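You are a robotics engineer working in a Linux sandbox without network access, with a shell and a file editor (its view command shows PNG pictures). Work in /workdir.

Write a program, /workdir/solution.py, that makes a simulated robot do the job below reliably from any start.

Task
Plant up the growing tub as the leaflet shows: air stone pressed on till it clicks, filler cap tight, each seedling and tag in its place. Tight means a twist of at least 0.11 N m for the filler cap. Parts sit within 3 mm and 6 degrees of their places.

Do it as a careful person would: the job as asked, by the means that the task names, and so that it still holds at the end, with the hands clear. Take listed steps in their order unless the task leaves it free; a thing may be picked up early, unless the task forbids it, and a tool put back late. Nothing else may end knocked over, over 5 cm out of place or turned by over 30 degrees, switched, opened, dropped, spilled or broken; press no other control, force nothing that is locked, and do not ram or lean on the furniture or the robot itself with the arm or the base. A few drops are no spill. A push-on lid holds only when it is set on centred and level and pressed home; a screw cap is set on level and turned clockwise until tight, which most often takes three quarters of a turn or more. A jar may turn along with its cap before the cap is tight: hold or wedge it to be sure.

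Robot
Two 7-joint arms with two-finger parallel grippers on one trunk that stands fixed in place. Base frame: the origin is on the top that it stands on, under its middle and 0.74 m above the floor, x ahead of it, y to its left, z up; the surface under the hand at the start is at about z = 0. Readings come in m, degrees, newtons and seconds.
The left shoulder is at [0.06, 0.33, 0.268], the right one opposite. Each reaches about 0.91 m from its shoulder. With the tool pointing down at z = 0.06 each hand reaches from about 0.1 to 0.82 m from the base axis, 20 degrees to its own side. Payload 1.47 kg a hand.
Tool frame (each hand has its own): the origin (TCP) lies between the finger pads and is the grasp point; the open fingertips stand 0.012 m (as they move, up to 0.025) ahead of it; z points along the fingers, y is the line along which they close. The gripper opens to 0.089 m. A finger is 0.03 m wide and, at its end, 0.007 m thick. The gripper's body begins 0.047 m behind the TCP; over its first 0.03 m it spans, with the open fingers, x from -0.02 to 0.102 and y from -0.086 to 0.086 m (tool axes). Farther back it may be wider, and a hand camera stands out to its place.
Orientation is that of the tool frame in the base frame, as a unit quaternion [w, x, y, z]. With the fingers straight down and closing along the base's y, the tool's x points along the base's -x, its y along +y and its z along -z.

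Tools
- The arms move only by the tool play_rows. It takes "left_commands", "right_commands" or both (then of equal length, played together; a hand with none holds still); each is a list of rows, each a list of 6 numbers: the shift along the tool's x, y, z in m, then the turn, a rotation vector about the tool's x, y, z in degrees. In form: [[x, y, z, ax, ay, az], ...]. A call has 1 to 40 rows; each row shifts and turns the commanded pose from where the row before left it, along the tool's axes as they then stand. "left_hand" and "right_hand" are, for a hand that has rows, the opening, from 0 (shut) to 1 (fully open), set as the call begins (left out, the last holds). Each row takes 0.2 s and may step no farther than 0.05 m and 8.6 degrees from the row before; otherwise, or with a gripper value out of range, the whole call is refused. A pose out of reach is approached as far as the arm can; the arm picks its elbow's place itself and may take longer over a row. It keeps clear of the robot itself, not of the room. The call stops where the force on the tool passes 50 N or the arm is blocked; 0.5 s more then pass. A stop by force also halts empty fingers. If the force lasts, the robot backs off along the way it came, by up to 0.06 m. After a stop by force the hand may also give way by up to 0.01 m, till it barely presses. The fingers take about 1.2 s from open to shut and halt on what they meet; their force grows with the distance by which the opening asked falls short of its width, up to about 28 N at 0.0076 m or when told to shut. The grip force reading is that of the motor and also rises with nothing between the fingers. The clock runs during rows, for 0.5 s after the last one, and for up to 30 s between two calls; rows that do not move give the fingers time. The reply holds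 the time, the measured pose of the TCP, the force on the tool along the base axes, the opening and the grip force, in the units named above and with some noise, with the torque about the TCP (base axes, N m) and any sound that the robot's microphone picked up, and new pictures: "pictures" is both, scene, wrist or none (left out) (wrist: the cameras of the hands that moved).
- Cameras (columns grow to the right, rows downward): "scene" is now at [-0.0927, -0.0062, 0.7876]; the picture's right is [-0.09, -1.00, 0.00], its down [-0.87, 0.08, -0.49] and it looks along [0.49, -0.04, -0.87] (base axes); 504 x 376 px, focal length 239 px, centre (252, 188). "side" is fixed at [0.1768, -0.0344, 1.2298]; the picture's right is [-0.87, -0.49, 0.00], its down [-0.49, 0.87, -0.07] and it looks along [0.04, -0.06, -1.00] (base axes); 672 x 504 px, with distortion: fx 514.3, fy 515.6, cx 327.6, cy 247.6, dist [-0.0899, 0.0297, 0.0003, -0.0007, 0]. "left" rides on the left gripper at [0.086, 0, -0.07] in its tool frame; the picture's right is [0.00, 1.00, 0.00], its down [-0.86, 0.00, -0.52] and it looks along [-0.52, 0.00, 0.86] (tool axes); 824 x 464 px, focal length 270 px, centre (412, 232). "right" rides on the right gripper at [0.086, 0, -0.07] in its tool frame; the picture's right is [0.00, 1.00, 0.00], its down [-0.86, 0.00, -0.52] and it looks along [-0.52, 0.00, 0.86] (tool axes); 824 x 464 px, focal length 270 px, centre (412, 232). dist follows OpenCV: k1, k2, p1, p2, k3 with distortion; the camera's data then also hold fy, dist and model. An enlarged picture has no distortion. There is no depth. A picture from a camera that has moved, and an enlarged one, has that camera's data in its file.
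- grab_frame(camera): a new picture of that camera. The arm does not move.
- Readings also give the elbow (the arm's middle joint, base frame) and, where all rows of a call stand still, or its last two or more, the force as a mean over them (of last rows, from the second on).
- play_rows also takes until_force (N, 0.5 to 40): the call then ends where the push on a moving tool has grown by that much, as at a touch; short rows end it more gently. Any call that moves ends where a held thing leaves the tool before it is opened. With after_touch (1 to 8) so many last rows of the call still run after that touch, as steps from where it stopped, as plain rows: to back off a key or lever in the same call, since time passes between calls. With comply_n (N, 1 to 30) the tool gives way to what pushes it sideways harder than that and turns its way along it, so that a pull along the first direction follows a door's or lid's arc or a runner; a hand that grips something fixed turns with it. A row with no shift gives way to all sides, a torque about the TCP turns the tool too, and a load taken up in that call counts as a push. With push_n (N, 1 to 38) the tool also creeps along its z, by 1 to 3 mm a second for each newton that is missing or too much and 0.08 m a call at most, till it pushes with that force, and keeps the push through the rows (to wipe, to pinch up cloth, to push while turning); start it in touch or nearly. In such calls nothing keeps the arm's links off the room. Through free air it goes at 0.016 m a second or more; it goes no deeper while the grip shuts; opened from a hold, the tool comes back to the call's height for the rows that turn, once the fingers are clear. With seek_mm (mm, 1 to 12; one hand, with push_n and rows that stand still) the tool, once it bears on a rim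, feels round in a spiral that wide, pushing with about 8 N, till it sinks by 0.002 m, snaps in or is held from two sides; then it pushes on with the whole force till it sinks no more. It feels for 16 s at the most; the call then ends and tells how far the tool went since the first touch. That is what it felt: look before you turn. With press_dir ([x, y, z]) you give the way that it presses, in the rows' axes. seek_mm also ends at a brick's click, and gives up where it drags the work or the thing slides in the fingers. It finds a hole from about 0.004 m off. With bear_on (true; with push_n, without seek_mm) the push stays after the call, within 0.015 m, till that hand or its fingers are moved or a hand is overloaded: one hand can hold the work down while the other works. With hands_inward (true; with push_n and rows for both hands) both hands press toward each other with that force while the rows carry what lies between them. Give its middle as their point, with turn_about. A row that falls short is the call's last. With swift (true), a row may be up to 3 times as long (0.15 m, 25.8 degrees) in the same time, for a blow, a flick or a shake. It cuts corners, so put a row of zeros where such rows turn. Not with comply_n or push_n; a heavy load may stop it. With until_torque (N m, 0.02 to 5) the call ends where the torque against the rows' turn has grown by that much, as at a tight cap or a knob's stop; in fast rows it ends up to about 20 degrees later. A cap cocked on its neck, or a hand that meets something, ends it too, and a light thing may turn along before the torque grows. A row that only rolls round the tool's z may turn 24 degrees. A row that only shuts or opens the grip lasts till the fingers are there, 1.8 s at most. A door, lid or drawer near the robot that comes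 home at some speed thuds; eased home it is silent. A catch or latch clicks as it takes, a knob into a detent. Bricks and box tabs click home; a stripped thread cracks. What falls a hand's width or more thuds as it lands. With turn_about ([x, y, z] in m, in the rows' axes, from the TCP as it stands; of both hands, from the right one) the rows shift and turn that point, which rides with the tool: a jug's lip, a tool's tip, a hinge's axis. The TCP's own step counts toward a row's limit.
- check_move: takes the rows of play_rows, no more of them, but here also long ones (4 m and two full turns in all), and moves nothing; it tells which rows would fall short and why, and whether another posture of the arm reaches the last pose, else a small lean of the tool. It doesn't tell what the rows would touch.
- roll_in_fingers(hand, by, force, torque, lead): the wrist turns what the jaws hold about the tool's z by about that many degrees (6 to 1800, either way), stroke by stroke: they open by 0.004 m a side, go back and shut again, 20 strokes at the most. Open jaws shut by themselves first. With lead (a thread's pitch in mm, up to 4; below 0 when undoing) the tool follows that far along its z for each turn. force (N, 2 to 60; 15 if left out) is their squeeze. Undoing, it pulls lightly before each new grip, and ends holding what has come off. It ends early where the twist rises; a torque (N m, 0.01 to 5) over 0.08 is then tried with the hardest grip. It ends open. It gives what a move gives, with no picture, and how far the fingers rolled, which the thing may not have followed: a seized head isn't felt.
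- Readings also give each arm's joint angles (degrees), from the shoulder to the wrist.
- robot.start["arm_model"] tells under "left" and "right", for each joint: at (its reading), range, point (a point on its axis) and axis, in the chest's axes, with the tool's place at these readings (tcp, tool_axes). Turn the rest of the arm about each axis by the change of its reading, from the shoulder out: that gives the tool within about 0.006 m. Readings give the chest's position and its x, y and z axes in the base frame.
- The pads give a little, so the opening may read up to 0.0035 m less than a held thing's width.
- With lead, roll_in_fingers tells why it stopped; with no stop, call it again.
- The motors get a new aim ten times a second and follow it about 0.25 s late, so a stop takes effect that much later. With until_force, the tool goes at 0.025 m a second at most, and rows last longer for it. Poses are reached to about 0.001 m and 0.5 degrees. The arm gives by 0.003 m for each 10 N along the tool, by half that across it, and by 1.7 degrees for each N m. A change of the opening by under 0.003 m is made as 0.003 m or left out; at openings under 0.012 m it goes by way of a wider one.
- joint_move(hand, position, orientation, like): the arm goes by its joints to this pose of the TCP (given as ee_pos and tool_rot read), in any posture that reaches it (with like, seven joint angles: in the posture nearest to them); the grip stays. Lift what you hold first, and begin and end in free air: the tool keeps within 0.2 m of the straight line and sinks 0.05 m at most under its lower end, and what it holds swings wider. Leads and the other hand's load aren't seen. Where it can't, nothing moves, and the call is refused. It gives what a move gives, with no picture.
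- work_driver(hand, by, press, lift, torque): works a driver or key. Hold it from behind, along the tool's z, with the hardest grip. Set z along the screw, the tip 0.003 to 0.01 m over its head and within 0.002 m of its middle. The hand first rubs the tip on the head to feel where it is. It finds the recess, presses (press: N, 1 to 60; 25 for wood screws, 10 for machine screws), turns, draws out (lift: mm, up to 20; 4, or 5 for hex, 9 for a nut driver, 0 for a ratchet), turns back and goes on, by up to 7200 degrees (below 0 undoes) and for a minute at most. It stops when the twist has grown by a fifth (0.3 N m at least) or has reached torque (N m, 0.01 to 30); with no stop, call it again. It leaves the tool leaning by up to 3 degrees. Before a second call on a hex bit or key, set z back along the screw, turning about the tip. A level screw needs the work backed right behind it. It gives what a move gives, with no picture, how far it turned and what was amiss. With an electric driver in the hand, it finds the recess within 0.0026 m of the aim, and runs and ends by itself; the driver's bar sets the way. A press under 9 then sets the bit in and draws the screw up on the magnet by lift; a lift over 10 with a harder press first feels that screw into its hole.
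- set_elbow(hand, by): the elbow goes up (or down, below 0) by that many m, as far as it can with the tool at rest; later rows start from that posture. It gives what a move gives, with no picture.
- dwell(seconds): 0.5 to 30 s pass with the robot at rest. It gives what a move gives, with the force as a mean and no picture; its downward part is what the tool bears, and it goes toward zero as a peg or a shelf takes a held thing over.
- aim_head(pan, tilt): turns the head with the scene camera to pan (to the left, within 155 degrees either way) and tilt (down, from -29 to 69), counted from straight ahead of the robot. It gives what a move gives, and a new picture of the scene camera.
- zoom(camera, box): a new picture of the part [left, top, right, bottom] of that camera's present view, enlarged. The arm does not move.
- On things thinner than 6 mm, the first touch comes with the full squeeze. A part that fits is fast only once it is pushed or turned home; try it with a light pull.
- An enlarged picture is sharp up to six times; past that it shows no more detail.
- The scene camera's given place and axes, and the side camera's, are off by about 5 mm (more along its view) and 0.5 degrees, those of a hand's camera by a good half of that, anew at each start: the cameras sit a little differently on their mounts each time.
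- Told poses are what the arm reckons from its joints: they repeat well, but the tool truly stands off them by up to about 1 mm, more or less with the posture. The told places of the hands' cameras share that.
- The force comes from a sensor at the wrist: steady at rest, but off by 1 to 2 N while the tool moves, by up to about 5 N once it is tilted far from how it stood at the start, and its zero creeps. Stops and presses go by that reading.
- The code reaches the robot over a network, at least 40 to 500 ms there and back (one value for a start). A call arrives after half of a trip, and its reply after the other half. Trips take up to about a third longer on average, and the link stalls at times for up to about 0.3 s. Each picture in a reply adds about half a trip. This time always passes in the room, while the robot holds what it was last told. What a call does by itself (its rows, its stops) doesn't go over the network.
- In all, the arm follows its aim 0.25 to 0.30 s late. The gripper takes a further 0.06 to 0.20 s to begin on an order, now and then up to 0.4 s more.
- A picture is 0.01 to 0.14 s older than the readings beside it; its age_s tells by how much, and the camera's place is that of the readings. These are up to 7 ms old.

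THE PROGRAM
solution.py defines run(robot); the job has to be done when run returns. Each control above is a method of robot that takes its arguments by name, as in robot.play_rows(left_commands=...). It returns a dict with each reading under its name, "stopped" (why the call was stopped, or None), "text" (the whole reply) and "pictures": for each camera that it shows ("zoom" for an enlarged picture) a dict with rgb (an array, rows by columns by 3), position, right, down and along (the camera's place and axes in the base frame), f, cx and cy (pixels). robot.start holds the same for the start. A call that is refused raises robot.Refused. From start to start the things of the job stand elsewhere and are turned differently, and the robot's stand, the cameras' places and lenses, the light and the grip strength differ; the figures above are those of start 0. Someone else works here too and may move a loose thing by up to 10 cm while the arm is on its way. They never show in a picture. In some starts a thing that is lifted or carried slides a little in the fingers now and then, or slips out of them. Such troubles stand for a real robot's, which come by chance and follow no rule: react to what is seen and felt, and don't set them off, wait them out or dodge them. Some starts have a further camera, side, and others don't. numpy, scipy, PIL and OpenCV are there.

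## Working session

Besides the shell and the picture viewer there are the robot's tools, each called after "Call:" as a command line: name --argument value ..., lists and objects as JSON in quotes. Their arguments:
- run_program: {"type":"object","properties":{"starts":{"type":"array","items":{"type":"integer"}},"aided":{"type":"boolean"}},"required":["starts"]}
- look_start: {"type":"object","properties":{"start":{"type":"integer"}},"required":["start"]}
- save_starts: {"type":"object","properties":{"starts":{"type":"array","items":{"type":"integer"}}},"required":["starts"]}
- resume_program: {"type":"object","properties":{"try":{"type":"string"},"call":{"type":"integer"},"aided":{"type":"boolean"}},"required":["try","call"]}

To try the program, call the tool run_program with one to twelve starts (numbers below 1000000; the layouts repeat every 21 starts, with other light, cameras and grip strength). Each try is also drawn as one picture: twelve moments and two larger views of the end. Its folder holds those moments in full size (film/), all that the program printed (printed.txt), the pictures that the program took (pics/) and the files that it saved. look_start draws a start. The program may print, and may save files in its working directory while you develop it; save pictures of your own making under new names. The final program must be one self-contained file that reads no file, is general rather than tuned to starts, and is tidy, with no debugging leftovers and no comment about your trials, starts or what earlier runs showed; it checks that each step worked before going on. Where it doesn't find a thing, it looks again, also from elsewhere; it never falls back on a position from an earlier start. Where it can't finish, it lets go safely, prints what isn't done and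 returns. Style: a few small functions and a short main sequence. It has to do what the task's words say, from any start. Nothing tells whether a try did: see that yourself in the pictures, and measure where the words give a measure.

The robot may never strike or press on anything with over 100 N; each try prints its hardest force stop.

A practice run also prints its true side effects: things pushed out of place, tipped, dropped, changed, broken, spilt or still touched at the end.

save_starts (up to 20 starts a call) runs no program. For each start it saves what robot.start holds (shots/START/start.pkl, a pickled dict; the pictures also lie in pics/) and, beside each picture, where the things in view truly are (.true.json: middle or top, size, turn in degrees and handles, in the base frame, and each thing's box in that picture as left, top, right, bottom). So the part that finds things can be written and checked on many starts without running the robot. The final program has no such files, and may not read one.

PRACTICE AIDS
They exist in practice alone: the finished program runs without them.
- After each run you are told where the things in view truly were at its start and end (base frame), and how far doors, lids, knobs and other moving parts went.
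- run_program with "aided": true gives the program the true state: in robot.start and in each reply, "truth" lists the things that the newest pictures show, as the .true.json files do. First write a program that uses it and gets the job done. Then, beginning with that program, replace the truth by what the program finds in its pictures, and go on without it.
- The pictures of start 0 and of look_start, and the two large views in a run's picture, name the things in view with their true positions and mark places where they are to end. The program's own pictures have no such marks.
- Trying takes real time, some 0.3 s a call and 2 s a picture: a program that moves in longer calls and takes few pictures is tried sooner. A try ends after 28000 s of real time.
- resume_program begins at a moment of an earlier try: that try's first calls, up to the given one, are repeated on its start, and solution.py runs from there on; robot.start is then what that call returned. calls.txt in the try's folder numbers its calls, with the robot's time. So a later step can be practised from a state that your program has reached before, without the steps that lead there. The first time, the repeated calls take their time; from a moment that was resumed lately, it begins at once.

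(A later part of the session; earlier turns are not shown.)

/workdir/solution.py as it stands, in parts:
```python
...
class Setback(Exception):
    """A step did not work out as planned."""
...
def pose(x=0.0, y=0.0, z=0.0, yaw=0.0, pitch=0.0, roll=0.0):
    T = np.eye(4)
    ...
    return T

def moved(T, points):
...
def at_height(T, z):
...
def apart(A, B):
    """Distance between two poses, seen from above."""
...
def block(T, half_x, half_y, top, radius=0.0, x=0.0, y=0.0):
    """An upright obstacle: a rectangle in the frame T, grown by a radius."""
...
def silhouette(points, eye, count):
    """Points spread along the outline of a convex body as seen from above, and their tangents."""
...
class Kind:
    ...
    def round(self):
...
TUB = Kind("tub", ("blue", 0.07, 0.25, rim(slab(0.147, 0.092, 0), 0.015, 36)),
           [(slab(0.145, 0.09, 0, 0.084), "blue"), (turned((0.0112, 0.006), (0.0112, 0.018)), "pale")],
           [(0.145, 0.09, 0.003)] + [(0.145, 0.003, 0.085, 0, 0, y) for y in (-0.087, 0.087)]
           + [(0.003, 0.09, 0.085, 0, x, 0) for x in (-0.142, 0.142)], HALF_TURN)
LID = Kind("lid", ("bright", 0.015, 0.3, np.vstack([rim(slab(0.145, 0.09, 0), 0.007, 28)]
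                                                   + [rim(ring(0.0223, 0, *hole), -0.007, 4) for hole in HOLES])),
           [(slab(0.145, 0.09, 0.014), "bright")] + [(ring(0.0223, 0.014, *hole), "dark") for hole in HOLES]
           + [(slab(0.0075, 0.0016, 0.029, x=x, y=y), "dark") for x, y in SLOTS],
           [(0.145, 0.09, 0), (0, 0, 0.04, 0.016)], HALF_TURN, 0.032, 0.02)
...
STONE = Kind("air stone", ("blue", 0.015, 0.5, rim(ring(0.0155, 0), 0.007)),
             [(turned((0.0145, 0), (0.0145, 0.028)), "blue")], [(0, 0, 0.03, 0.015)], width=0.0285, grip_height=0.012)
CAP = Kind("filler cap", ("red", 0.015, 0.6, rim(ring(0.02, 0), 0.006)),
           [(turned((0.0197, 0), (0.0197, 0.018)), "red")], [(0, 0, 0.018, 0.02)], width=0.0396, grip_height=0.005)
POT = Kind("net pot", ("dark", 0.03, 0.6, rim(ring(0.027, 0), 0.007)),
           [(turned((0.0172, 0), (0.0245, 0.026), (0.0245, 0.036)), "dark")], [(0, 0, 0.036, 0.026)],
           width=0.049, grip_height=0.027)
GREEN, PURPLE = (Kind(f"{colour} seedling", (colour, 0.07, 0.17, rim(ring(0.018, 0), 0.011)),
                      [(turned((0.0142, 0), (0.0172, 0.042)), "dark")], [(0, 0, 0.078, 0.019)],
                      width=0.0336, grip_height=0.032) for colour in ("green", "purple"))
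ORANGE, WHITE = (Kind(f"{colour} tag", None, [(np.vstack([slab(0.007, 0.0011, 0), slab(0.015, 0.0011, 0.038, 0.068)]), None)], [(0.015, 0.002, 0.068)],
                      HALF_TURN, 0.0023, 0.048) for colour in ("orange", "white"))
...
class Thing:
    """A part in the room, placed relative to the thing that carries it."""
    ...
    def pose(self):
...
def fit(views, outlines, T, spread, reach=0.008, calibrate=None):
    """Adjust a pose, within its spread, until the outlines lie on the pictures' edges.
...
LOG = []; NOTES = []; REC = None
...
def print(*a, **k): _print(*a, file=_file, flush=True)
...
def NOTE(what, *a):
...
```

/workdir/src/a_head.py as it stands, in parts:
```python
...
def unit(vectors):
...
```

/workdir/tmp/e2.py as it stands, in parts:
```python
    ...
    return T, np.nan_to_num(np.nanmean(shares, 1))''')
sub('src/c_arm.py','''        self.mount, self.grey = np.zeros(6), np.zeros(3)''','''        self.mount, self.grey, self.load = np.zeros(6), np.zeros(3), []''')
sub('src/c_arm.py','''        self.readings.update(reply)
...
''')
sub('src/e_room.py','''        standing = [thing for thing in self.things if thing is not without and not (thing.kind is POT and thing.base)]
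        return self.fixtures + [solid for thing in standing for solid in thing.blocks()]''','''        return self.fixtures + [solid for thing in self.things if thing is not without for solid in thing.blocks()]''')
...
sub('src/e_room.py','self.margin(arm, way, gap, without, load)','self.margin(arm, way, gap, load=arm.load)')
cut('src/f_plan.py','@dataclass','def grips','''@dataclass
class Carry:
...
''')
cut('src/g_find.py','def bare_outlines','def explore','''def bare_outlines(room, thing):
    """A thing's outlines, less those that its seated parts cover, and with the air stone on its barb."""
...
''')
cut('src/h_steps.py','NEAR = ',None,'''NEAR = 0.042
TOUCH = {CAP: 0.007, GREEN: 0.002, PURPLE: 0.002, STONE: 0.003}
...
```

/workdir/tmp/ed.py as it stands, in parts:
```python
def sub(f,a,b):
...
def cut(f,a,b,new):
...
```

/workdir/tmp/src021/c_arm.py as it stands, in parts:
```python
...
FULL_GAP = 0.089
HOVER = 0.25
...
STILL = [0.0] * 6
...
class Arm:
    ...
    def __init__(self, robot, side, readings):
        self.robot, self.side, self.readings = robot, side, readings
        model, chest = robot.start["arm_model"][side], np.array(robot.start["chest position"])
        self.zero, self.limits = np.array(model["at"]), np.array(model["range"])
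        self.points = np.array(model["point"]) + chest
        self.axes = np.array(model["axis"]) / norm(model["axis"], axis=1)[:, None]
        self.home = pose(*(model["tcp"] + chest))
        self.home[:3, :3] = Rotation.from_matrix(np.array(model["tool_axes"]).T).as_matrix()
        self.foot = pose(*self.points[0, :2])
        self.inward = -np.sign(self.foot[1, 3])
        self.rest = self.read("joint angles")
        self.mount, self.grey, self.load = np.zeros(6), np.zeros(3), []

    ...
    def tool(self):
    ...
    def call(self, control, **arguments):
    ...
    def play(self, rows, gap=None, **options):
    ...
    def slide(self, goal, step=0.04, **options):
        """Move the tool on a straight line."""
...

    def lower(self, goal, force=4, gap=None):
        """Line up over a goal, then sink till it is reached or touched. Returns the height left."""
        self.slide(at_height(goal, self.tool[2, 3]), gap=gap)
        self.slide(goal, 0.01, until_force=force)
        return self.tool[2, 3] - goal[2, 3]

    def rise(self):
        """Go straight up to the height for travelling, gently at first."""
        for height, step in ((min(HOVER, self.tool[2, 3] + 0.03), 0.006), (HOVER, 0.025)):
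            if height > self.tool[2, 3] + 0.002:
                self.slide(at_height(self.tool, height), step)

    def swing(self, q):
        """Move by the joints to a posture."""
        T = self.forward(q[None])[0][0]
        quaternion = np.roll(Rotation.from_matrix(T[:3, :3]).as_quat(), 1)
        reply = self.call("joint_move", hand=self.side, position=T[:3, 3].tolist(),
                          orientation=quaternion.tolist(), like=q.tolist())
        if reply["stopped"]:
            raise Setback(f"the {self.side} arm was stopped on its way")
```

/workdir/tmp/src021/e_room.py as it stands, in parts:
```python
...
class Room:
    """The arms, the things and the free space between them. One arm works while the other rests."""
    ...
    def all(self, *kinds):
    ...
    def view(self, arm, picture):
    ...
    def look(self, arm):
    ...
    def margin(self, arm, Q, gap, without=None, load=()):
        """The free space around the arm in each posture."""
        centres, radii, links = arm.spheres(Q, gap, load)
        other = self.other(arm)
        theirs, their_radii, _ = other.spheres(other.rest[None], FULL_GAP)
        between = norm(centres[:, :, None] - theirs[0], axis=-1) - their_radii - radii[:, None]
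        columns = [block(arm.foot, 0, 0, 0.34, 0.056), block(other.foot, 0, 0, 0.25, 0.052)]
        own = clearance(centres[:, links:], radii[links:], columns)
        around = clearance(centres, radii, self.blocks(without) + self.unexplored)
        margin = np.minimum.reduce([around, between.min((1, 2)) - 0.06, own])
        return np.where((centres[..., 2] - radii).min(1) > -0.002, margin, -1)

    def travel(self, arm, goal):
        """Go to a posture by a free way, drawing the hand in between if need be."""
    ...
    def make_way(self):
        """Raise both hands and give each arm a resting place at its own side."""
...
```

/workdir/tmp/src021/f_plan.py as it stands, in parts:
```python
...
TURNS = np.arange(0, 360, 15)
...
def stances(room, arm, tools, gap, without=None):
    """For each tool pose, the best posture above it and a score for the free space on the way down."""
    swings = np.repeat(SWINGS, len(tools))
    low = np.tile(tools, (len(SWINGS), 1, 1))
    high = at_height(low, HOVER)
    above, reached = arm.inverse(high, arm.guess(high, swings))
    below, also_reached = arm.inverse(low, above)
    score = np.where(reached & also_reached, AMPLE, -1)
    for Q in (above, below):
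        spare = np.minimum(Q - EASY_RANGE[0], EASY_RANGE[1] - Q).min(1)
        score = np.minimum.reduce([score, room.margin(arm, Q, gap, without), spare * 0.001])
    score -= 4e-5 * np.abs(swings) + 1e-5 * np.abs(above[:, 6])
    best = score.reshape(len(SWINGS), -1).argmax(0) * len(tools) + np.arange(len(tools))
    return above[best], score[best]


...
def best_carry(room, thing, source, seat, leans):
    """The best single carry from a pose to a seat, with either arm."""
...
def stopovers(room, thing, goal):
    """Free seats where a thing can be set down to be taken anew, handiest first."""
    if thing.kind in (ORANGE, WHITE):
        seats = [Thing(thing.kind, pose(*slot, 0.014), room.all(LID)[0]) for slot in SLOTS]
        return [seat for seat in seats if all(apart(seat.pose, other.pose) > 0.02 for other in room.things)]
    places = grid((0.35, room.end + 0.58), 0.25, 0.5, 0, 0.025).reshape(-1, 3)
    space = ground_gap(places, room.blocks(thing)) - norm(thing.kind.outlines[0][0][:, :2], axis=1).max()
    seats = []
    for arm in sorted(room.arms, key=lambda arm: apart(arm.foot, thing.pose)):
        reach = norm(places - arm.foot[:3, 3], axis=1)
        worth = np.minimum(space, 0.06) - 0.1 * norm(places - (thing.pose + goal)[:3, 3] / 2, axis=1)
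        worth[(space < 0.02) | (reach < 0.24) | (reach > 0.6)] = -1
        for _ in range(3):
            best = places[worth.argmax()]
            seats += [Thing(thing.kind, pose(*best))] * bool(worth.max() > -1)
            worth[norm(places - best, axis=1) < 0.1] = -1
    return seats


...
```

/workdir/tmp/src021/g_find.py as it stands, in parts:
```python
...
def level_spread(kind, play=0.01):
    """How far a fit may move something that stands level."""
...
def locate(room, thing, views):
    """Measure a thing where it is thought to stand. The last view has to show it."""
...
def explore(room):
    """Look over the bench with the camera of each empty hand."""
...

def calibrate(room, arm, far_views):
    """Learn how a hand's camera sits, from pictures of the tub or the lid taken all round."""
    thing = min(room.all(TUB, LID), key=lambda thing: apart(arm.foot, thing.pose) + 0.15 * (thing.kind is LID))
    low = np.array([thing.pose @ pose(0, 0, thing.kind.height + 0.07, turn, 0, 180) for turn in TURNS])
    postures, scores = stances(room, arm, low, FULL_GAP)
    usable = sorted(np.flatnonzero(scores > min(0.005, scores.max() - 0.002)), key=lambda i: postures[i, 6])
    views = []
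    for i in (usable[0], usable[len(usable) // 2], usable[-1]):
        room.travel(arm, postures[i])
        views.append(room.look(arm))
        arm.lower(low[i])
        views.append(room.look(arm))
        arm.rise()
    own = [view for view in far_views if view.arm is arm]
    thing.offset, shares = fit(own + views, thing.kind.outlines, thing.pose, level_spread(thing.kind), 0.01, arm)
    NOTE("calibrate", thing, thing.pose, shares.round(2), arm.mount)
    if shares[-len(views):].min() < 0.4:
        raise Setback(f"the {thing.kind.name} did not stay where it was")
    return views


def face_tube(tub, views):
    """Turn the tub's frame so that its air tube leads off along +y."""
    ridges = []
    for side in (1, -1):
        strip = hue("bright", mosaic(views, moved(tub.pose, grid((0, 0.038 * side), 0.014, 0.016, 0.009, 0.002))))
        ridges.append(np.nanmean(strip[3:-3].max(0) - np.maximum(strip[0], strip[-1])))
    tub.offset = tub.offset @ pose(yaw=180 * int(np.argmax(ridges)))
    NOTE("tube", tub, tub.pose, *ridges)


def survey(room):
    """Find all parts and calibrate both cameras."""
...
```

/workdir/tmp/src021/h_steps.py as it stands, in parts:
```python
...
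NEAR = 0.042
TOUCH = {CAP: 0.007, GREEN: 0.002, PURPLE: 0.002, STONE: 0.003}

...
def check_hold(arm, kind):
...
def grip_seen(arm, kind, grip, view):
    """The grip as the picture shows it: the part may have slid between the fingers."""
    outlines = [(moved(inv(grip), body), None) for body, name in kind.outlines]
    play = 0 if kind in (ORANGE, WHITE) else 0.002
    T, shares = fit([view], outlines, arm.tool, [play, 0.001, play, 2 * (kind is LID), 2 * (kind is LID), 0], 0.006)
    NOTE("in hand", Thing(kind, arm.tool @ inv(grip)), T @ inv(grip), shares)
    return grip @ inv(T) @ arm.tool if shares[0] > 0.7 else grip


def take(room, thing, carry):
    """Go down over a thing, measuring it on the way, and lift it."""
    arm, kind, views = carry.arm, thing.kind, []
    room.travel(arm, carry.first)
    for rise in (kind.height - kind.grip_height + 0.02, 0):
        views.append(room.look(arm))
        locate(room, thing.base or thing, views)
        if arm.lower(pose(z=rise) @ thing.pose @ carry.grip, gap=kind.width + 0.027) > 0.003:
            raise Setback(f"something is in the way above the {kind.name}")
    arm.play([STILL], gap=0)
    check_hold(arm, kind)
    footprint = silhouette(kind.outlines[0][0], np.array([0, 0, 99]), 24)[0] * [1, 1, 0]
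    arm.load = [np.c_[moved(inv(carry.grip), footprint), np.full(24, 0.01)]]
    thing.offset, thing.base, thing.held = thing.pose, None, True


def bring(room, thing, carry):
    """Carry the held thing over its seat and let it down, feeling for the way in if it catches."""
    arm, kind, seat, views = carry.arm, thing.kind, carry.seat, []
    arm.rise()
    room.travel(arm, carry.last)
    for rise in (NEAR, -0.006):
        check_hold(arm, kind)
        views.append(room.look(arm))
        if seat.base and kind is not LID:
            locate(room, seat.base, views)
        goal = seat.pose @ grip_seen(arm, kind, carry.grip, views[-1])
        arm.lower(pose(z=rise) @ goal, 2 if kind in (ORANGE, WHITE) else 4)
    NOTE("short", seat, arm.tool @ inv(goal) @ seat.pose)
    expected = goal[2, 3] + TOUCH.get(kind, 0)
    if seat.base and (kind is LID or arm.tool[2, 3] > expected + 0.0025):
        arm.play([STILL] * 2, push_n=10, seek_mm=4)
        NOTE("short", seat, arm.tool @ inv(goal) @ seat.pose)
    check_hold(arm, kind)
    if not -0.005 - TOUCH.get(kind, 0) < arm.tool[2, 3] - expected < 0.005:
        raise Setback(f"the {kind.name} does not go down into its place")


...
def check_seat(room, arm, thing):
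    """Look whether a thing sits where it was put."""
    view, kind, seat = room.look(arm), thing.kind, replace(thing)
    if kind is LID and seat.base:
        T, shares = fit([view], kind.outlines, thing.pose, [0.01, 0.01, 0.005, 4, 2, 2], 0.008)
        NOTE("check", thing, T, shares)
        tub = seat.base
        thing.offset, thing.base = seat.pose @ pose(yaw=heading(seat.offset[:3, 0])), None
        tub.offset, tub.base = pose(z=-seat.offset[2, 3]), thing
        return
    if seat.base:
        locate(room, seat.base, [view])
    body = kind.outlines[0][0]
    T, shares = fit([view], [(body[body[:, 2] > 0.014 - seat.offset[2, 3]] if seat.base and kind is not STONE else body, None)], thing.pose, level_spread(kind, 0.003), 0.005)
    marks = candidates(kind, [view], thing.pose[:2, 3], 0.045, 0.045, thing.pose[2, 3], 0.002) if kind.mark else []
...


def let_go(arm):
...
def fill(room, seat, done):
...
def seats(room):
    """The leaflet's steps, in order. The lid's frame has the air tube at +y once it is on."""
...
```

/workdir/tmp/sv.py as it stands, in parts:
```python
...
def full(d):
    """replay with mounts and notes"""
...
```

```bash
cd /workdir/tmp && cat > e5.py <<'E'
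from ed import *
# arm: snags
sub('src/c_arm.py','self.mount, self.grey, self.load = np.zeros(6), np.zeros(3), []','self.mount, self.grey, self.load, self.snags = np.zeros(6), np.zeros(3), [], []')
cut('src/c_arm.py','    def lower(','    def rise(','''    def lower(self, goal, gap=None, force=4):
        """Line up over a goal, then sink till it is reached or touched. Returns the height left."""
        self.slide(at_height(goal, self.tool[2, 3]), gap=gap)
        self.slide(goal, 0.01, until_force=force)
        return self.tool[2, 3] - goal[2, 3]

    def reach(self, goal, gap=None):
        """Sink to a goal in free air. A place where that fails is shunned from then on."""
        if self.lower(goal, gap) > 0.003:
            self.snags.append(goal)
            raise Setback(f"something is in the way of the {self.side} hand")

''')
cut('src/c_arm.py','        reply = self.call("joint_move"',None,'''        self.snags.append(T)
        reply = self.call("joint_move", hand=self.side, position=T[:3, 3].tolist(),
                          orientation=quaternion.tolist(), like=q.tolist())
        if reply["stopped"]:
            raise Setback(f"the {self.side} arm was stopped on its way")
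        self.snags.pop()
''')
sub('src/e_room.py','block(arm.foot, 0, 0, 0.34, 0.056)','block(arm.foot, 0, 0, 0.34, 0.06)')
sub('src/e_room.py','between.min((1, 2)) - 0.06','between.min((1, 2)) - 0.085')
sub('src/f_plan.py','''    score -= 4e-5''','''    for snag in arm.snags:
        near = norm(low[:, :2, 3] - snag[:2, 3], axis=1) < 0.03
        score -= 0.004 * near * (1 + (low[:, :3, 0] @ snag[:3, 0] > 0.9))
    score -= 4e-5''')
sub('src/f_plan.py','norm(thing.kind.outlines[0][0][:, :2], axis=1).max()','norm(thing.kind.outlines[0][0][..., :2], axis=-1).max()')
cut('src/g_find.py','def calibrate(','def face_tube(','''def look_around(room, arm, place):
    """Pictures from three sides, from high up and from a height for the hand."""
    low = np.array([place @ pose(yaw=turn, roll=180) @ pose(x=0.04) for turn in TURNS])
    postures, scores = stances(room, arm, low, FULL_GAP)
    usable = sorted(np.flatnonzero(scores > min(0.005, scores.max() - 0.002)), key=lambda i: postures[i, 6])
    views = []
    for i in (usable[0], usable[len(usable) // 2], usable[-1]) if scores.max() > 0 else ():
        room.travel(arm, postures[i])
        views.append(room.look(arm))
        arm.lower(low[i], FULL_GAP)
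        views.append(room.look(arm))
        arm.rise()
    return views


def calibrate(room, arm, far_views):
    """Learn how a hand's camera sits, from pictures of the tub or the lid."""
    thing = min(room.all(TUB, LID), key=lambda thing: apart(arm.foot, thing.pose) + 0.15 * (thing.kind is LID))
    views = look_around(room, arm, thing.pose @ pose(z=thing.kind.height + 0.07))
    own = [view for view in far_views if view.arm is arm]
    thing.offset, shares = fit(own + views, thing.kind.outlines, thing.pose, level_spread(thing.kind), 0.01, arm)
    NOTE("calibrate", thing, thing.pose, shares.round(2), arm.mount)
    if shares[-len(views):].min() < 0.4:
        raise Setback(f"the {thing.kind.name} did not stay where it was")
    return views


''')
cut('src/h_steps.py','def take(','def bring(','''def take(room, thing, carry):
    """Go down over a thing, measuring it on the way, and take hold of it."""
    arm, kind, views = carry.arm, thing.kind, []
    room.travel(arm, carry.first)
    for rise in (0.06, 0.02):
        arm.reach(pose(z=kind.height - kind.grip_height + rise) @ thing.pose @ carry.grip, kind.width + 0.027)
        views.append(room.look(arm))
        locate(room, thing.base or thing, views)
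    arm.reach(thing.pose @ carry.grip)
    arm.play([STILL], gap=0)
    check_hold(arm, kind)
    footprint = silhouette(kind.outlines[0][0], np.array([0, 0, 99]), 24)[0] * [1, 1, 0]
    arm.load = [np.c_[moved(inv(carry.grip), footprint), np.full(len(footprint), 0.01)]]
    thing.offset, thing.base, thing.held = thing.pose, None, True


''')
sub('src/h_steps.py','arm.lower(pose(z=rise) @ goal, 2 if','arm.lower(pose(z=rise) @ goal, force=2 if')
sub('src/h_steps.py','(kind is LID or arm.tool[2, 3] > expected + 0.0025)','arm.tool[2, 3] > expected + 0.003')
sub('src/h_steps.py','{CAP: 0.007, GREEN: 0.002, PURPLE: 0.002, STONE: 0.003}','{CAP: 0.006, STONE: 0.002}')
sub('src/h_steps.py','else 0.002\n','else 0.001\n')
sub('src/h_steps.py','''body[body[:, 2] > 0.014 - seat.offset[2, 3]] if''','''np.maximum(body, [-1, -1, 0.014 - seat.offset[2, 3]]) if''')
E
python3 e5.py; cat > probe_drop.py <<'E'

def _run(robot):
    rng = np.random.default_rng(int(abs(robot.start["left_ee_pos"][0] * 1e4 + robot.start["pictures"]["left"]["f"] * 100)))
    room = Room(robot); room.make_way(); survey(room)
    S = seats(room); done = []
    lid_on = rng.random() < 0.4
    if lid_on:
        fill(room, S[0], done); fill(room, S[1], done)
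    things = [t for t in room.things if t.kind in (STONE, CAP, POT, GREEN, PURPLE, ORANGE, WHITE) and t not in done]
    pick = [t for k in (STONE, CAP, ORANGE, WHITE, GREEN, PURPLE) for t in [x for x in things if x.kind is k][:1]] + [t for t in things if t.kind is POT][:2]
    tub = room.all(TUB)[0]
    for thing in pick:
        try:
            seat = Thing(thing.kind, thing.pose.copy()) if thing.base is None else replace(thing)
            carry = best_carry(room, thing, thing.pose, seat, (0, 12, -12, 24, -24))
            if not carry or carry.score < 0.003: continue
            arm = carry.arm
            take(room, thing, carry)
            mode = rng.choice(["low", "high", "moving", "moving"])
            if mode == "low":
                arm.slide(at_height(arm.tool, arm.tool[2, 3] + rng.uniform(0.04, 0.12)), 0.02)
                arm.play([STILL] * 3, gap=thing.kind.width + 0.02)
            else:
                arm.rise()
                d = (tub.pose - arm.tool)[:3, 3] * [1, 1, 0]
                if mode == "moving":
                    f = rng.uniform(0.0, 0.9); goal = arm.tool; goal[:3, 3] += f * d * min(1, 0.3 / norm(d)); arm.slide(goal)
                    goal = arm.tool; goal[:3, 3] += unit(d) * 0.06; arm.slide(goal, rng.uniform(0.01, 0.03), gap=thing.kind.width + 0.02)
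                else: arm.play([STILL] * 3, gap=thing.kind.width + 0.02)
            print("DROP", thing.kind.name, mode, arm.tool[:3, 3].round(3))
        except Setback as s: print("SETBACK", s)
        for arm in room.arms:
            if arm.load or arm.tool[2, 3] < HOVER - 0.01: let_go(arm)
        if thing.held: room.things.remove(thing)
    print("EXPLORE", len(LOG)); REC.seen = {}
    explore(room)
    known = [t.pose @ pose(z=t.kind.height / 2) for t in room.things]
    for t in list(REC.seen.values()):
        c = np.array(t["centre"])
        if min(norm(c - T[:3, 3]) for T in known) < 0.012 or "tub" in t["name"]: continue
        print("FALLEN", len(LOG), t)
        if c[2] < -0.02: continue
        place = pose(c[0], c[1], max(0.11, t["foot_top_z"][0] + 0.1))
        for arm in sorted(room.arms, key=lambda a: abs(apart(a.foot, place) - 0.35)):
            try:
                if look_around(room, arm, place): break
            except Setback as s: print("SETBACK", s)
    print("END", len(LOG))
E
cd /workdir; sh build.sh; cat tmp/probe_drop.py >> solution.py; python3 -m py_compile solution.py; cat tmp/pl2.py | head -40
```

```text
1067 solution.py
from sv import *
from fake import Fake
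LAY=pickle.load(open('layouts.pkl','rb')); K={k.name:k for k in (TUB,LID,LEAFLET,HOLDER,CAP,STONE,GREEN,PURPLE,POT,ORANGE,WHITE)}
def setup(s):
    rb=Fake(s,Arm); room=Room(rb); room.make_way(); room.unexplored=[]
    for n,T,b in LAY[s]: room.things.append(Thing(K[n],T,room.things[b] if b is not None else None))
    return rb,room
def jobs(room):
    tub,lid=room.all(TUB,LID)
    return ([Thing(STONE,pose(z=.018),tub),Thing(LID,pose(z=.075),tub),Thing(CAP,pose(z=.025),lid)]+[Thing(POT,pose(*h,-.012),lid) for h in HOLES]
      +[Thing(PURPLE if (tub.pose@pose(*h))[0,3]*0+h[1]>0 else GREEN,pose(*h,-.009),lid) for h in HOLES]+[Thing(ORANGE if h[0]>0 else WHITE,pose(*h,.014),lid) for h in SLOTS])
if __name__=='__main__':
  for s in map(int,sys.argv[1:]):
    t0=time.time(); rb,room=setup(s); out=f'{s}:'; done=[]
    for seat in jobs(room):
        th=min([t for t in room.all(seat.kind) if t not in done],key=lambda t:apart(t.pose,seat.pose)); out+=' '+seat.kind.name[:3]
        for _ in range(3):
            try:
                c=plan(room,th,seat); lean=round(np.degrees(np.arcsin(c.grip[2,0])))
                out+=f'[{c.arm.side[0]}{lean or ""} {c.score*1e3:.0f}]'
                room.travel(c.arm,c.first); th.held=True; room.travel(c.arm,c.last); th.held=False
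            except Setback as e: out+='FAIL '+str(e)+str([c.arm.read('joint angles').round(),c.first.round(),c.last.round()]); break
            th.offset,th.base=c.seat.offset,c.seat.base
            if apart(th.pose,seat.pose)<.001: break
        th.offset,th.base=seat.offset,seat.base; done.append(th)
    print(out,rb.n,f'{time.time()-t0:.0f}s',flush=True)
```

```bash
cd /workdir/tmp && (nohup python3 pl2.py $(seq 0 20) > pl2.out 2>&1 &) ; sleep 45; cat pl2.out; tail -3 ../solution.py
```

```text
0: air[l 13] lid[l 14] fil[l-24 10][l 13] net[r 14] net[r-42 9][r 12] net[r 14] net[r 14] pur[r-24 10][r 13] gre[r-36 10][r 13] pur[r 13] gre[r 14] ora[r 13] ora[r 14] whi[r 13] whi[r 13] 43 21s
1: air[l 14] lid[l 14] fil[r 10] net[r 14] net[r-36 10][r 14] net[r 12] net[r 14] pur[r 14] gre[r 14] pur[r 13] gre[r 14] ora[r 14] ora[r 14] whi[r 13] whi[r 13] 39 8s
                if look_around(room, arm, place): break
            except Setback as s: print("SETBACK", s)
    print("END", len(LOG))
```

Call:
run_program --starts '[33,34,35,36,37,38,39,40,41,42]' --aided true

```text
start 33: the program ran to its end; ended at 713 s after 368 calls; force stops 0; side effects: none; picture: runs/022_start33/film.png
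truly, at the start (base frame, m): growing tub middle [0.278, -0.286, 0.043], turned 85.0 degrees; tub lid middle [0.479, 0.06, 0.02], turned 155.0 degrees; net pot middle [0.422, -0.49, 0.018], turned 28.0 degrees; green basil seedling middle [0.461, -0.41, 0.039], turned 61.0 degrees; control tag middle [0.416, -0.68, 0.046], turned -82.0 degrees; net pot middle [0.274, -0.508, 0.018], turned -11.0 degrees; green basil seedling middle [0.161, -0.675, 0.039], turned -160.0 degrees; experiment tag middle [0.403, -0.585, 0.046], turned -82.0 degrees; net pot middle [0.15, -0.493, 0.018], turned 95.0 degrees; purple basil seedling middle [0.325, -0.691, 0.039], turned 145.0 degrees; control tag middle [0.41, -0.633, 0.046], turned -82.0 degrees; net pot middle [0.544, -0.706, 0.018], turned 38.0 degrees; purple basil seedling middle [0.437, -0.241, 0.039], turned -172.0 degrees; experiment tag middle [0.423, -0.728, 0.046], turned -82.0 degrees; air stone middle [0.201, -0.089, 0.015], turned 20.0 degrees; filler cap middle [0.103, 0.017, 0.009], turned -92.0 degrees
truly, at the end (base frame, m): growing tub middle [0.278, -0.286, 0.043], turned 85.0 degrees; tub lid middle [0.286, -0.286, 0.095], turned 85.0 degrees; net pot middle [0.322, -0.35, 0.097], turned 8.0 degrees; green basil seedling middle [0.4, -0.428, 0.017], turned -125.0 degrees; control tag middle [0.416, -0.68, 0.046], turned -82.0 degrees; net pot middle [0.274, -0.508, 0.018], turned -11.0 degrees; green basil seedling middle [0.161, -0.675, 0.039], turned -160.0 degrees; experiment tag middle [0.296, -0.383, 0.007], turned -146.0 degrees; net pot middle [0.15, -0.493, 0.018], turned 95.0 degrees; purple basil seedling middle [0.325, -0.691, 0.039], turned 145.0 degrees; control tag middle [0.409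, -0.633, 0.046], turned -83.0 degrees; net pot middle [0.671, -0.558, -0.718], turned -122.0 degrees; purple basil seedling middle [0.381, -0.11, 0.017], turned 12.0 degrees; experiment tag middle [0.423, -0.728, 0.046], turned -82.0 degrees; air stone middle [0.286, -0.286, 0.033], turned -168.0 degrees; filler cap middle [0.092, 0.09, 0.02], turned -136.0 degrees
calls 369 t 712.5 real 1096

start 34: the program ran to its end; ended at 906 s after 433 calls; force stops 0; side effects: none; picture: runs/022_start34/film.png
truly, at the start (base frame, m): growing tub middle [0.308, -0.01, 0.043], turned -90.0 degrees; tub lid middle [0.345, 0.363, 0.02], turned -4.0 degrees; net pot middle [0.148, -0.109, 0.018], turned 145.0 degrees; green basil seedling middle [0.375, -0.295, 0.039], turned -10.0 degrees; control tag middle [0.528, -0.386, 0.046], turned -91.0 degrees; net pot middle [0.182, -0.248, 0.018], turned -167.0 degrees; green basil seedling middle [0.179, -0.468, 0.039], turned 80.0 degrees; experiment tag middle [0.53, -0.29, 0.046], turned -91.0 degrees; net pot middle [0.375, -0.475, 0.018], turned -72.0 degrees; purple basil seedling middle [0.25, -0.422, 0.039], turned -159.0 degrees; control tag middle [0.529, -0.338, 0.046], turned -91.0 degrees; net pot middle [0.282, -0.232, 0.018], turned -94.0 degrees; purple basil seedling middle [0.3, -0.329, 0.039], turned -133.0 degrees; experiment tag middle [0.527, -0.434, 0.046], turned -91.0 degrees; air stone middle [0.229, 0.219, 0.015], turned 76.0 degrees; filler cap middle [0.344, 0.218, 0.009], turned 23.0 degrees
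truly, at the end (base frame, m): growing tub middle [0.308, -0.01, 0.043], turned -90.0 degrees; tub lid middle [0.3, -0.01, 0.095], turned -90.0 degrees; net pot middle [0.148, -0.109, 0.018], turned 145.0 degrees; green basil seedling middle [0.37, -0.246, 0.017], turned 2.0 degrees; control tag middle [0.463, -0.306, 0.001], turned 51.0 degrees; net pot middle [0.182, -0.248, 0.018], turned -167.0 degrees; green basil seedling middle [0.179, -0.468, 0.039], turned 80.0 degrees; experiment tag middle [0.53, -0.29, 0.046], turned -91.0 degrees; net pot middle [0.374, -0.475, 0.018], turned -66.0 degrees; purple basil seedling middle [0.373, -0.173, 0.017], turned -85.0 degrees; control tag middle [0.529, -0.338, 0.046], turned -91.0 degrees; net pot middle [0.426, -0.381, 0.022], turned -47.0 degrees; purple basil seedling middle [0.3, -0.329, 0.039], turned -133.0 degrees; experiment tag middle [0.527, -0.434, 0.046], turned -91.0 degrees; air stone middle [0.3, -0.01, 0.033], turned 165.0 degrees; filler cap middle [0.32, 0.182, 0.009], turned 22.0 degrees
calls 434 t 905.4 real 1347

start 35: the program ran to its end; ended at 602 s after 312 calls; force stops 0; side effects: none; picture: runs/022_start35/film.png
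truly, at the start (base frame, m): growing tub middle [0.346, -0.177, 0.043], turned -80.0 degrees; tub lid middle [0.333, 0.22, 0.02], turned -10.0 degrees; net pot middle [0.557, -0.568, 0.018], turned 102.0 degrees; green basil seedling middle [0.281, -0.376, 0.039], turned -164.0 degrees; control tag middle [0.465, -0.577, 0.046], turned -90.0 degrees; net pot middle [0.056, -0.579, 0.018], turned 66.0 degrees; green basil seedling middle [0.173, -0.46, 0.039], turned 70.0 degrees; experiment tag middle [0.465, -0.481, 0.046], turned -90.0 degrees; net pot middle [0.308, -0.648, 0.018], turned -28.0 degrees; purple basil seedling middle [0.371, -0.492, 0.039], turned 78.0 degrees; control tag middle [0.465, -0.529, 0.046], turned -90.0 degrees; net pot middle [0.194, -0.684, 0.018], turned 154.0 degrees; purple basil seedling middle [0.185, -0.281, 0.039], turned -90.0 degrees; experiment tag middle [0.466, -0.625, 0.046], turned -90.0 degrees; air stone middle [0.401, 0.036, 0.015], turned -23.0 degrees; filler cap middle [0.149, -0.181, 0.009], turned -59.0 degrees
truly, at the end (base frame, m): growing tub middle [0.346, -0.177, 0.043], turned -80.0 degrees; tub lid middle [0.339, -0.178, 0.095], turned -80.0 degrees; net pot middle [0.724, -0.57, -0.718], turned -162.0 degrees; green basil seedling middle [0.281, -0.376, 0.039], turned -164.0 degrees; control tag middle [0.465, -0.577, 0.046], turned -90.0 degrees; net pot middle [0.056, -0.579, 0.018], turned 66.0 degrees; green basil seedling middle [0.172, -0.239, 0.017], turned 65.0 degrees; experiment tag middle [0.465, -0.481, 0.046], turned -90.0 degrees; net pot middle [0.325, -0.592, 0.018], turned -26.0 degrees; purple basil seedling middle [0.371, -0.492, 0.039], turned 78.0 degrees; control tag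 middle [0.465, -0.529, 0.046], turned -90.0 degrees; net pot middle [0.194, -0.684, 0.018], turned 154.0 degrees; purple basil seedling middle [0.151, -0.297, 0.039], turned -91.0 degrees; experiment tag middle [0.462, -0.625, 0.046], turned -90.0 degrees; air stone middle [0.338, -0.178, 0.033], turned -134.0 degrees; filler cap middle [0.153, -0.175, 0.009], turned -51.0 degrees
calls 313 t 602.3 real 894

start 36: the program ran to its end; ended at 949 s after 400 calls; force stops 0; side effects: none; picture: runs/022_start36/film.png
truly, at the start (base frame, m): growing tub middle [0.288, -0.039, 0.043], turned -70.0 degrees; tub lid middle [0.401, 0.395, 0.02], turned 175.0 degrees; net pot middle [0.221, -0.425, 0.018], turned -104.0 degrees; green basil seedling middle [0.034, -0.191, 0.039], turned 109.0 degrees; control tag middle [0.473, -0.362, 0.046], turned -79.0 degrees; net pot middle [0.313, -0.347, 0.018], turned 4.0 degrees; green basil seedling middle [0.245, -0.336, 0.039], turned -37.0 degrees; experiment tag middle [0.455, -0.268, 0.046], turned -79.0 degrees; net pot middle [0.089, -0.488, 0.018], turned -76.0 degrees; purple basil seedling middle [0.582, -0.352, 0.039], turned -136.0 degrees; control tag middle [0.464, -0.315, 0.046], turned -79.0 degrees; net pot middle [0.347, -0.475, 0.018], turned 8.0 degrees; purple basil seedling middle [0.306, -0.264, 0.039], turned -29.0 degrees; experiment tag middle [0.482, -0.409, 0.046], turned -79.0 degrees; air stone middle [0.204, 0.234, 0.015], turned 77.0 degrees; filler cap middle [0.358, 0.229, 0.009], turned -87.0 degrees
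truly, at the end (base frame, m): growing tub middle [0.288, -0.039, 0.043], turned -70.0 degrees; tub lid middle [0.401, 0.395, 0.02], turned 175.0 degrees; net pot middle [0.207, -0.462, 0.018], turned -105.0 degrees; green basil seedling middle [0.034, -0.191, 0.039], turned 109.0 degrees; control tag middle [0.472, -0.362, 0.046], turned -78.0 degrees; net pot middle [0.313, -0.348, 0.018], turned -2.0 degrees; green basil seedling middle [0.245, -0.397, 0.017], turned -5.0 degrees; experiment tag middle [0.376, -0.293, 0.001], turned -7.0 degrees; net pot middle [0.089, -0.488, 0.018], turned -76.0 degrees; purple basil seedling middle [0.582, -0.352, 0.039], turned -136.0 degrees; control tag middle [0.461, -0.316, 0.046], turned -80.0 degrees; net pot middle [0.416, -0.418, 0.022], turned -23.0 degrees; purple basil seedling middle [0.344, -0.149, 0.023], turned -66.0 degrees; experiment tag middle [0.482, -0.409, 0.046], turned -78.0 degrees; air stone middle [0.253, 0.045, 0.021], turned 64.0 degrees; filler cap middle [0.328, 0.145, 0.009], turned 2.0 degrees
calls 401 t 948.8 real 1345

start 37: the program ran to its end; ended at 822 s after 382 calls; force stops 0; side effects: none; picture: runs/022_start37/film.png
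truly, at the start (base frame, m): growing tub middle [0.206, 0.039, 0.043], turned 89.0 degrees; tub lid middle [0.455, 0.367, 0.02], turned 12.0 degrees; net pot middle [0.169, -0.412, 0.018], turned 131.0 degrees; green basil seedling middle [0.437, 0.062, 0.039], turned -138.0 degrees; control tag middle [0.37, -0.39, 0.046], turned -64.0 degrees; net pot middle [0.192, -0.263, 0.018], turned 8.0 degrees; green basil seedling middle [0.464, -0.261, 0.039], turned 42.0 degrees; experiment tag middle [0.328, -0.304, 0.046], turned -64.0 degrees; net pot middle [0.484, -0.349, 0.018], turned -38.0 degrees; purple basil seedling middle [0.403, -0.099, 0.039], turned 140.0 degrees; control tag middle [0.349, -0.347, 0.046], turned -64.0 degrees; net pot middle [0.292, -0.207, 0.018], turned -49.0 degrees; purple basil seedling middle [0.243, -0.325, 0.039], turned 92.0 degrees; experiment tag middle [0.391, -0.433, 0.046], turned -64.0 degrees; air stone middle [0.417, 0.12, 0.015], turned -75.0 degrees; filler cap middle [0.208, 0.241, 0.009], turned -44.0 degrees
truly, at the end (base frame, m): growing tub middle [0.206, 0.039, 0.043], turned 89.0 degrees; tub lid middle [0.455, 0.367, 0.02], turned 12.0 degrees; net pot middle [0.282, -0.481, 0.022], turned -129.0 degrees; green basil seedling middle [0.253, 0.092, 0.023], turned 168.0 degrees; control tag middle [0.37, -0.39, 0.046], turned -63.0 degrees; net pot middle [0.192, -0.263, 0.018], turned 8.0 degrees; green basil seedling middle [0.464, -0.261, 0.039], turned 42.0 degrees; experiment tag middle [0.327, -0.304, 0.046], turned -63.0 degrees; net pot middle [0.449, -0.433, 0.018], turned -6.0 degrees; purple basil seedling middle [0.403, -0.099, 0.039], turned 140.0 degrees; control tag middle [0.347, -0.344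, 0.046], turned -64.0 degrees; net pot middle [0.292, -0.207, 0.018], turned -49.0 degrees; purple basil seedling middle [0.243, -0.325, 0.039], turned 93.0 degrees; experiment tag middle [0.391, -0.433, 0.046], turned -63.0 degrees; air stone middle [0.39, -0.026, 0.015], turned -167.0 degrees; filler cap middle [0.21, 0.135, 0.015], turned -42.0 degrees
calls 383 t 821.8 real 1245

start 38: the program ran to its end; ended at 553 s after 295 calls; force stops 0; side effects: hy plant0 on the floor; picture: runs/022_start38/film.png
truly, at the start (base frame, m): growing tub middle [0.238, 0.083, 0.043], turned 82.0 degrees; tub lid middle [0.476, 0.506, 0.02], turned 169.0 degrees; net pot middle [0.29, -0.347, 0.018], turned -112.0 degrees; green basil seedling middle [0.452, -0.391, 0.039], turned -53.0 degrees; control tag middle [0.461, -0.213, 0.046], turned -95.0 degrees; net pot middle [0.256, -0.154, 0.018], turned -170.0 degrees; green basil seedling middle [0.61, -0.137, 0.039], turned -121.0 degrees; experiment tag middle [0.469, -0.117, 0.046], turned -95.0 degrees; net pot middle [0.644, -0.231, 0.018], turned -167.0 degrees; purple basil seedling middle [0.251, -0.233, 0.039], turned -117.0 degrees; control tag middle [0.465, -0.165, 0.046], turned -95.0 degrees; net pot middle [0.115, -0.198, 0.018], turned 72.0 degrees; purple basil seedling middle [0.166, -0.292, 0.039], turned -66.0 degrees; experiment tag middle [0.457, -0.26, 0.046], turned -95.0 degrees; air stone middle [0.419, 0.064, 0.015], turned 102.0 degrees; filler cap middle [0.294, 0.283, 0.009], turned 113.0 degrees
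truly, at the end (base frame, m): growing tub middle [0.237, 0.087, 0.043], turned 82.0 degrees; tub lid middle [0.246, 0.085, 0.095], turned 82.0 degrees; net pot middle [0.29, -0.347, 0.018], turned -112.0 degrees; green basil seedling middle [0.382, -0.376, -0.723], turned -163.0 degrees; control tag middle [0.461, -0.216, 0.046], turned -98.0 degrees; net pot middle [0.256, -0.154, 0.018], turned -170.0 degrees; green basil seedling middle [0.61, -0.137, 0.039], turned -121.0 degrees; experiment tag middle [0.469, -0.117, 0.046], turned -95.0 degrees; net pot middle [0.761, -0.344, -0.718], turned 154.0 degrees; purple basil seedling middle [0.251, -0.233, 0.039], turned -117.0 degrees; control tag middle [0.465, -0.165, 0.046], turned -95.0 degrees; net pot middle [0.115, -0.198, 0.018], turned 72.0 degrees; purple basil seedling middle [0.185, -0.2, 0.039], turned -74.0 degrees; experiment tag middle [0.353, -0.045, 0.001], turned -95.0 degrees; air stone middle [0.245, 0.086, 0.033], turned 93.0 degrees; filler cap middle [0.294, 0.283, 0.009], turned 113.0 degrees
calls 296 t 552.7 real 873

start 39: the program ran to its end; ended at 800 s after 382 calls; force stops 0; side effects: none; picture: runs/022_start39/film.png
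truly, at the start (base frame, m): growing tub middle [0.317, 0.083, 0.043], turned -90.0 degrees; tub lid middle [0.347, 0.461, 0.02], turned 4.0 degrees; net pot middle [0.549, -0.204, 0.018], turned 38.0 degrees; green basil seedling middle [0.137, -0.033, 0.039], turned 158.0 degrees; control tag middle [0.446, -0.308, 0.046], turned -86.0 degrees; net pot middle [0.337, -0.142, 0.018], turned -176.0 degrees; green basil seedling middle [0.245, -0.401, 0.039], turned -72.0 degrees; experiment tag middle [0.438, -0.213, 0.046], turned -86.0 degrees; net pot middle [0.087, -0.156, 0.018], turned -49.0 degrees; purple basil seedling middle [0.469, -0.069, 0.039], turned 46.0 degrees; control tag middle [0.442, -0.26, 0.046], turned -86.0 degrees; net pot middle [0.176, -0.182, 0.018], turned 26.0 degrees; purple basil seedling middle [0.633, -0.167, 0.039], turned -21.0 degrees; experiment tag middle [0.449, -0.356, 0.046], turned -86.0 degrees; air stone middle [0.465, 0.25, 0.015], turned 77.0 degrees; filler cap middle [0.186, 0.302, 0.009], turned -75.0 degrees
truly, at the end (base frame, m): growing tub middle [0.317, 0.083, 0.043], turned -90.0 degrees; tub lid middle [0.31, 0.082, 0.095], turned -90.0 degrees; net pot middle [0.549, -0.204, 0.018], turned 38.0 degrees; green basil seedling middle [0.112, -0.008, 0.017], turned -18.0 degrees; control tag middle [0.446, -0.308, 0.046], turned -86.0 degrees; net pot middle [0.338, -0.142, 0.018], turned -169.0 degrees; green basil seedling middle [0.245, -0.401, 0.039], turned -72.0 degrees; experiment tag middle [0.382, -0.08, 0.001], turned -92.0 degrees; net pot middle [0.087, -0.156, 0.018], turned -49.0 degrees; purple basil seedling middle [0.491, 0.066, 0.017], turned -159.0 degrees; control tag middle [0.442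, -0.26, 0.046], turned -86.0 degrees; net pot middle [0.176, -0.182, 0.018], turned 26.0 degrees; purple basil seedling middle [0.633, -0.167, 0.039], turned -21.0 degrees; experiment tag middle [0.449, -0.356, 0.046], turned -86.0 degrees; air stone middle [0.309, 0.083, 0.033], turned 45.0 degrees; filler cap middle [0.195, 0.274, 0.009], turned -70.0 degrees
calls 383 t 799.5 real 1185

start 40: the program ran to its end; ended at 746 s after 345 calls; force stops 0; side effects: none; picture: runs/022_start40/film.png
truly, at the start (base frame, m): growing tub middle [0.308, -0.31, 0.043], turned -90.0 degrees; tub lid middle [0.503, 0.06, 0.02], turned -12.0 degrees; net pot middle [0.455, -0.267, 0.018], turned 128.0 degrees; green basil seedling middle [0.602, -0.604, 0.039], turned -17.0 degrees; control tag middle [0.348, -0.64, 0.046], turned -115.0 degrees; net pot middle [0.132, -0.449, 0.018], turned 175.0 degrees; green basil seedling middle [0.305, -0.769, 0.039], turned 114.0 degrees; experiment tag middle [0.388, -0.553, 0.046], turned -115.0 degrees; net pot middle [0.1, -0.536, 0.018], turned 169.0 degrees; purple basil seedling middle [0.093, -0.652, 0.039], turned -108.0 degrees; control tag middle [0.368, -0.596, 0.046], turned -115.0 degrees; net pot middle [0.229, -0.64, 0.018], turned 22.0 degrees; purple basil seedling middle [0.575, -0.785, 0.039], turned 48.0 degrees; experiment tag middle [0.327, -0.683, 0.046], turned -115.0 degrees; air stone middle [0.152, -0.205, 0.015], turned 72.0 degrees; filler cap middle [0.188, 0.071, 0.009], turned 166.0 degrees
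truly, at the end (base frame, m): growing tub middle [0.308, -0.31, 0.043], turned -90.0 degrees; tub lid middle [0.503, 0.06, 0.02], turned -12.0 degrees; net pot middle [0.302, -0.257, 0.028], turned 165.0 degrees; green basil seedling middle [0.589, -0.598, 0.017], turned 31.0 degrees; control tag middle [0.311, -0.616, 0.009], turned -106.0 degrees; net pot middle [0.132, -0.449, 0.018], turned 175.0 degrees; green basil seedling middle [0.305, -0.769, 0.039], turned 114.0 degrees; experiment tag middle [0.388, -0.553, 0.046], turned -115.0 degrees; net pot middle [0.1, -0.536, 0.018], turned 169.0 degrees; purple basil seedling middle [0.093, -0.652, 0.039], turned -108.0 degrees; control tag middle [0.368, -0.596, 0.046], turned -115.0 degrees; net pot middle [0.14, -0.673, 0.018], turned -166.0 degrees; purple basil seedling middle [0.522, -0.828, 0.017], turned 130.0 degrees; experiment tag middle [0.335, -0.501, 0.001], turned -149.0 degrees; air stone middle [0.152, -0.205, 0.015], turned 72.0 degrees; filler cap middle [0.187, 0.071, 0.009], turned 162.0 degrees
calls 346 t 746.1 real 1007

start 41: the program ran to its end; ended at 630 s after 320 calls; force stops 0; side effects: none; picture: runs/022_start41/film.png
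truly, at the start (base frame, m): growing tub middle [0.294, 0.115, 0.043], turned 3.0 degrees; tub lid middle [0.451, 0.509, 0.02], turned 74.0 degrees; net pot middle [0.38, -0.276, 0.018], turned -1.0 degrees; green basil seedling middle [0.224, -0.144, 0.039], turned 160.0 degrees; control tag middle [0.468, -0.262, 0.046], turned -86.0 degrees; net pot middle [0.308, -0.364, 0.018], turned -145.0 degrees; green basil seedling middle [0.125, -0.241, 0.039], turned -131.0 degrees; experiment tag middle [0.462, -0.166, 0.046], turned -86.0 degrees; net pot middle [0.07, -0.088, 0.018], turned 164.0 degrees; purple basil seedling middle [0.267, -0.265, 0.039], turned 100.0 degrees; control tag middle [0.465, -0.214, 0.046], turned -86.0 degrees; net pot middle [0.635, -0.225, 0.018], turned -19.0 degrees; purple basil seedling middle [0.268, -0.059, 0.039], turned -138.0 degrees; experiment tag middle [0.472, -0.31, 0.046], turned -86.0 degrees; air stone middle [0.406, 0.304, 0.015], turned 43.0 degrees; filler cap middle [0.186, 0.43, 0.009], turned -23.0 degrees
truly, at the end (base frame, m): growing tub middle [0.294, 0.115, 0.043], turned 3.0 degrees; tub lid middle [0.451, 0.509, 0.02], turned 74.0 degrees; net pot middle [0.38, -0.276, 0.018], turned -1.0 degrees; green basil seedling middle [0.224, -0.144, 0.039], turned 160.0 degrees; control tag middle [0.467, -0.262, 0.046], turned -85.0 degrees; net pot middle [0.308, -0.364, 0.018], turned -145.0 degrees; green basil seedling middle [0.125, -0.241, 0.039], turned -131.0 degrees; experiment tag middle [0.459, -0.17, 0.046], turned -85.0 degrees; net pot middle [0.07, -0.088, 0.018], turned 164.0 degrees; purple basil seedling middle [0.267, -0.265, 0.039], turned 100.0 degrees; control tag middle [0.404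, -0.183, 0.001], turned -86.0 degrees; net pot middle [0.635, -0.226, 0.018], turned -33.0 degrees; purple basil seedling middle [0.268, -0.059, 0.039], turned -125.0 degrees; experiment tag middle [0.471, -0.31, 0.046], turned -85.0 degrees; air stone middle [0.361, 0.253, 0.015], turned -144.0 degrees; filler cap middle [0.187, 0.429, 0.009], turned -28.0 degrees
calls 321 t 629.6 real 892

start 42: the program ran to its end; ended at 35 s after 24 calls; force stops 0; side effects: none; picture: runs/022_start42/film.png
truly, at the start (base frame, m): growing tub middle [0.328, -0.049, 0.043], turned -99.0 degrees; tub lid middle [0.361, 0.358, 0.02], turned -96.0 degrees; net pot middle [0.138, -0.503, 0.018], turned -137.0 degrees; green basil seedling middle [0.132, -0.205, 0.039], turned -134.0 degrees; control tag middle [0.458, -0.385, 0.046], turned -88.0 degrees; net pot middle [0.322, -0.328, 0.018], turned -133.0 degrees; green basil seedling middle [0.314, -0.457, 0.039], turned 106.0 degrees; experiment tag middle [0.454, -0.289, 0.046], turned -88.0 degrees; net pot middle [0.406, -0.521, 0.018], turned -78.0 degrees; purple basil seedling middle [0.527, -0.29, 0.039], turned 132.0 degrees; control tag middle [0.456, -0.337, 0.046], turned -88.0 degrees; net pot middle [0.584, -0.404, 0.018], turned 109.0 degrees; purple basil seedling middle [0.217, -0.289, 0.039], turned -162.0 degrees; experiment tag middle [0.46, -0.433, 0.046], turned -88.0 degrees; air stone middle [0.124, 0.02, 0.015], turned 170.0 degrees; filler cap middle [0.213, 0.353, 0.009], turned -175.0 degrees
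truly, at the end (base frame, m): growing tub middle [0.328, -0.049, 0.043], turned -99.0 degrees; tub lid middle [0.361, 0.358, 0.02], turned -96.0 degrees; net pot middle [0.138, -0.503, 0.018], turned -137.0 degrees; green basil seedling middle [0.132, -0.205, 0.039], turned -134.0 degrees; control tag middle [0.458, -0.385, 0.046], turned -88.0 degrees; net pot middle [0.322, -0.328, 0.018], turned -133.0 degrees; green basil seedling middle [0.314, -0.457, 0.039], turned 106.0 degrees; experiment tag middle [0.454, -0.289, 0.046], turned -88.0 degrees; net pot middle [0.406, -0.521, 0.018], turned -78.0 degrees; purple basil seedling middle [0.527, -0.29, 0.039], turned 132.0 degrees; control tag middle [0.456, -0.337, 0.046], turned -88.0 degrees; net pot middle [0.584, -0.404, 0.018], turned 109.0 degrees; purple basil seedling middle [0.217, -0.289, 0.039], turned -162.0 degrees; experiment tag middle [0.46, -0.433, 0.046], turned -88.0 degrees; air stone middle [0.124, 0.02, 0.015], turned 170.0 degrees; filler cap middle [0.213, 0.353, 0.009], turned -175.0 degrees
calls 25 t None real 71
```

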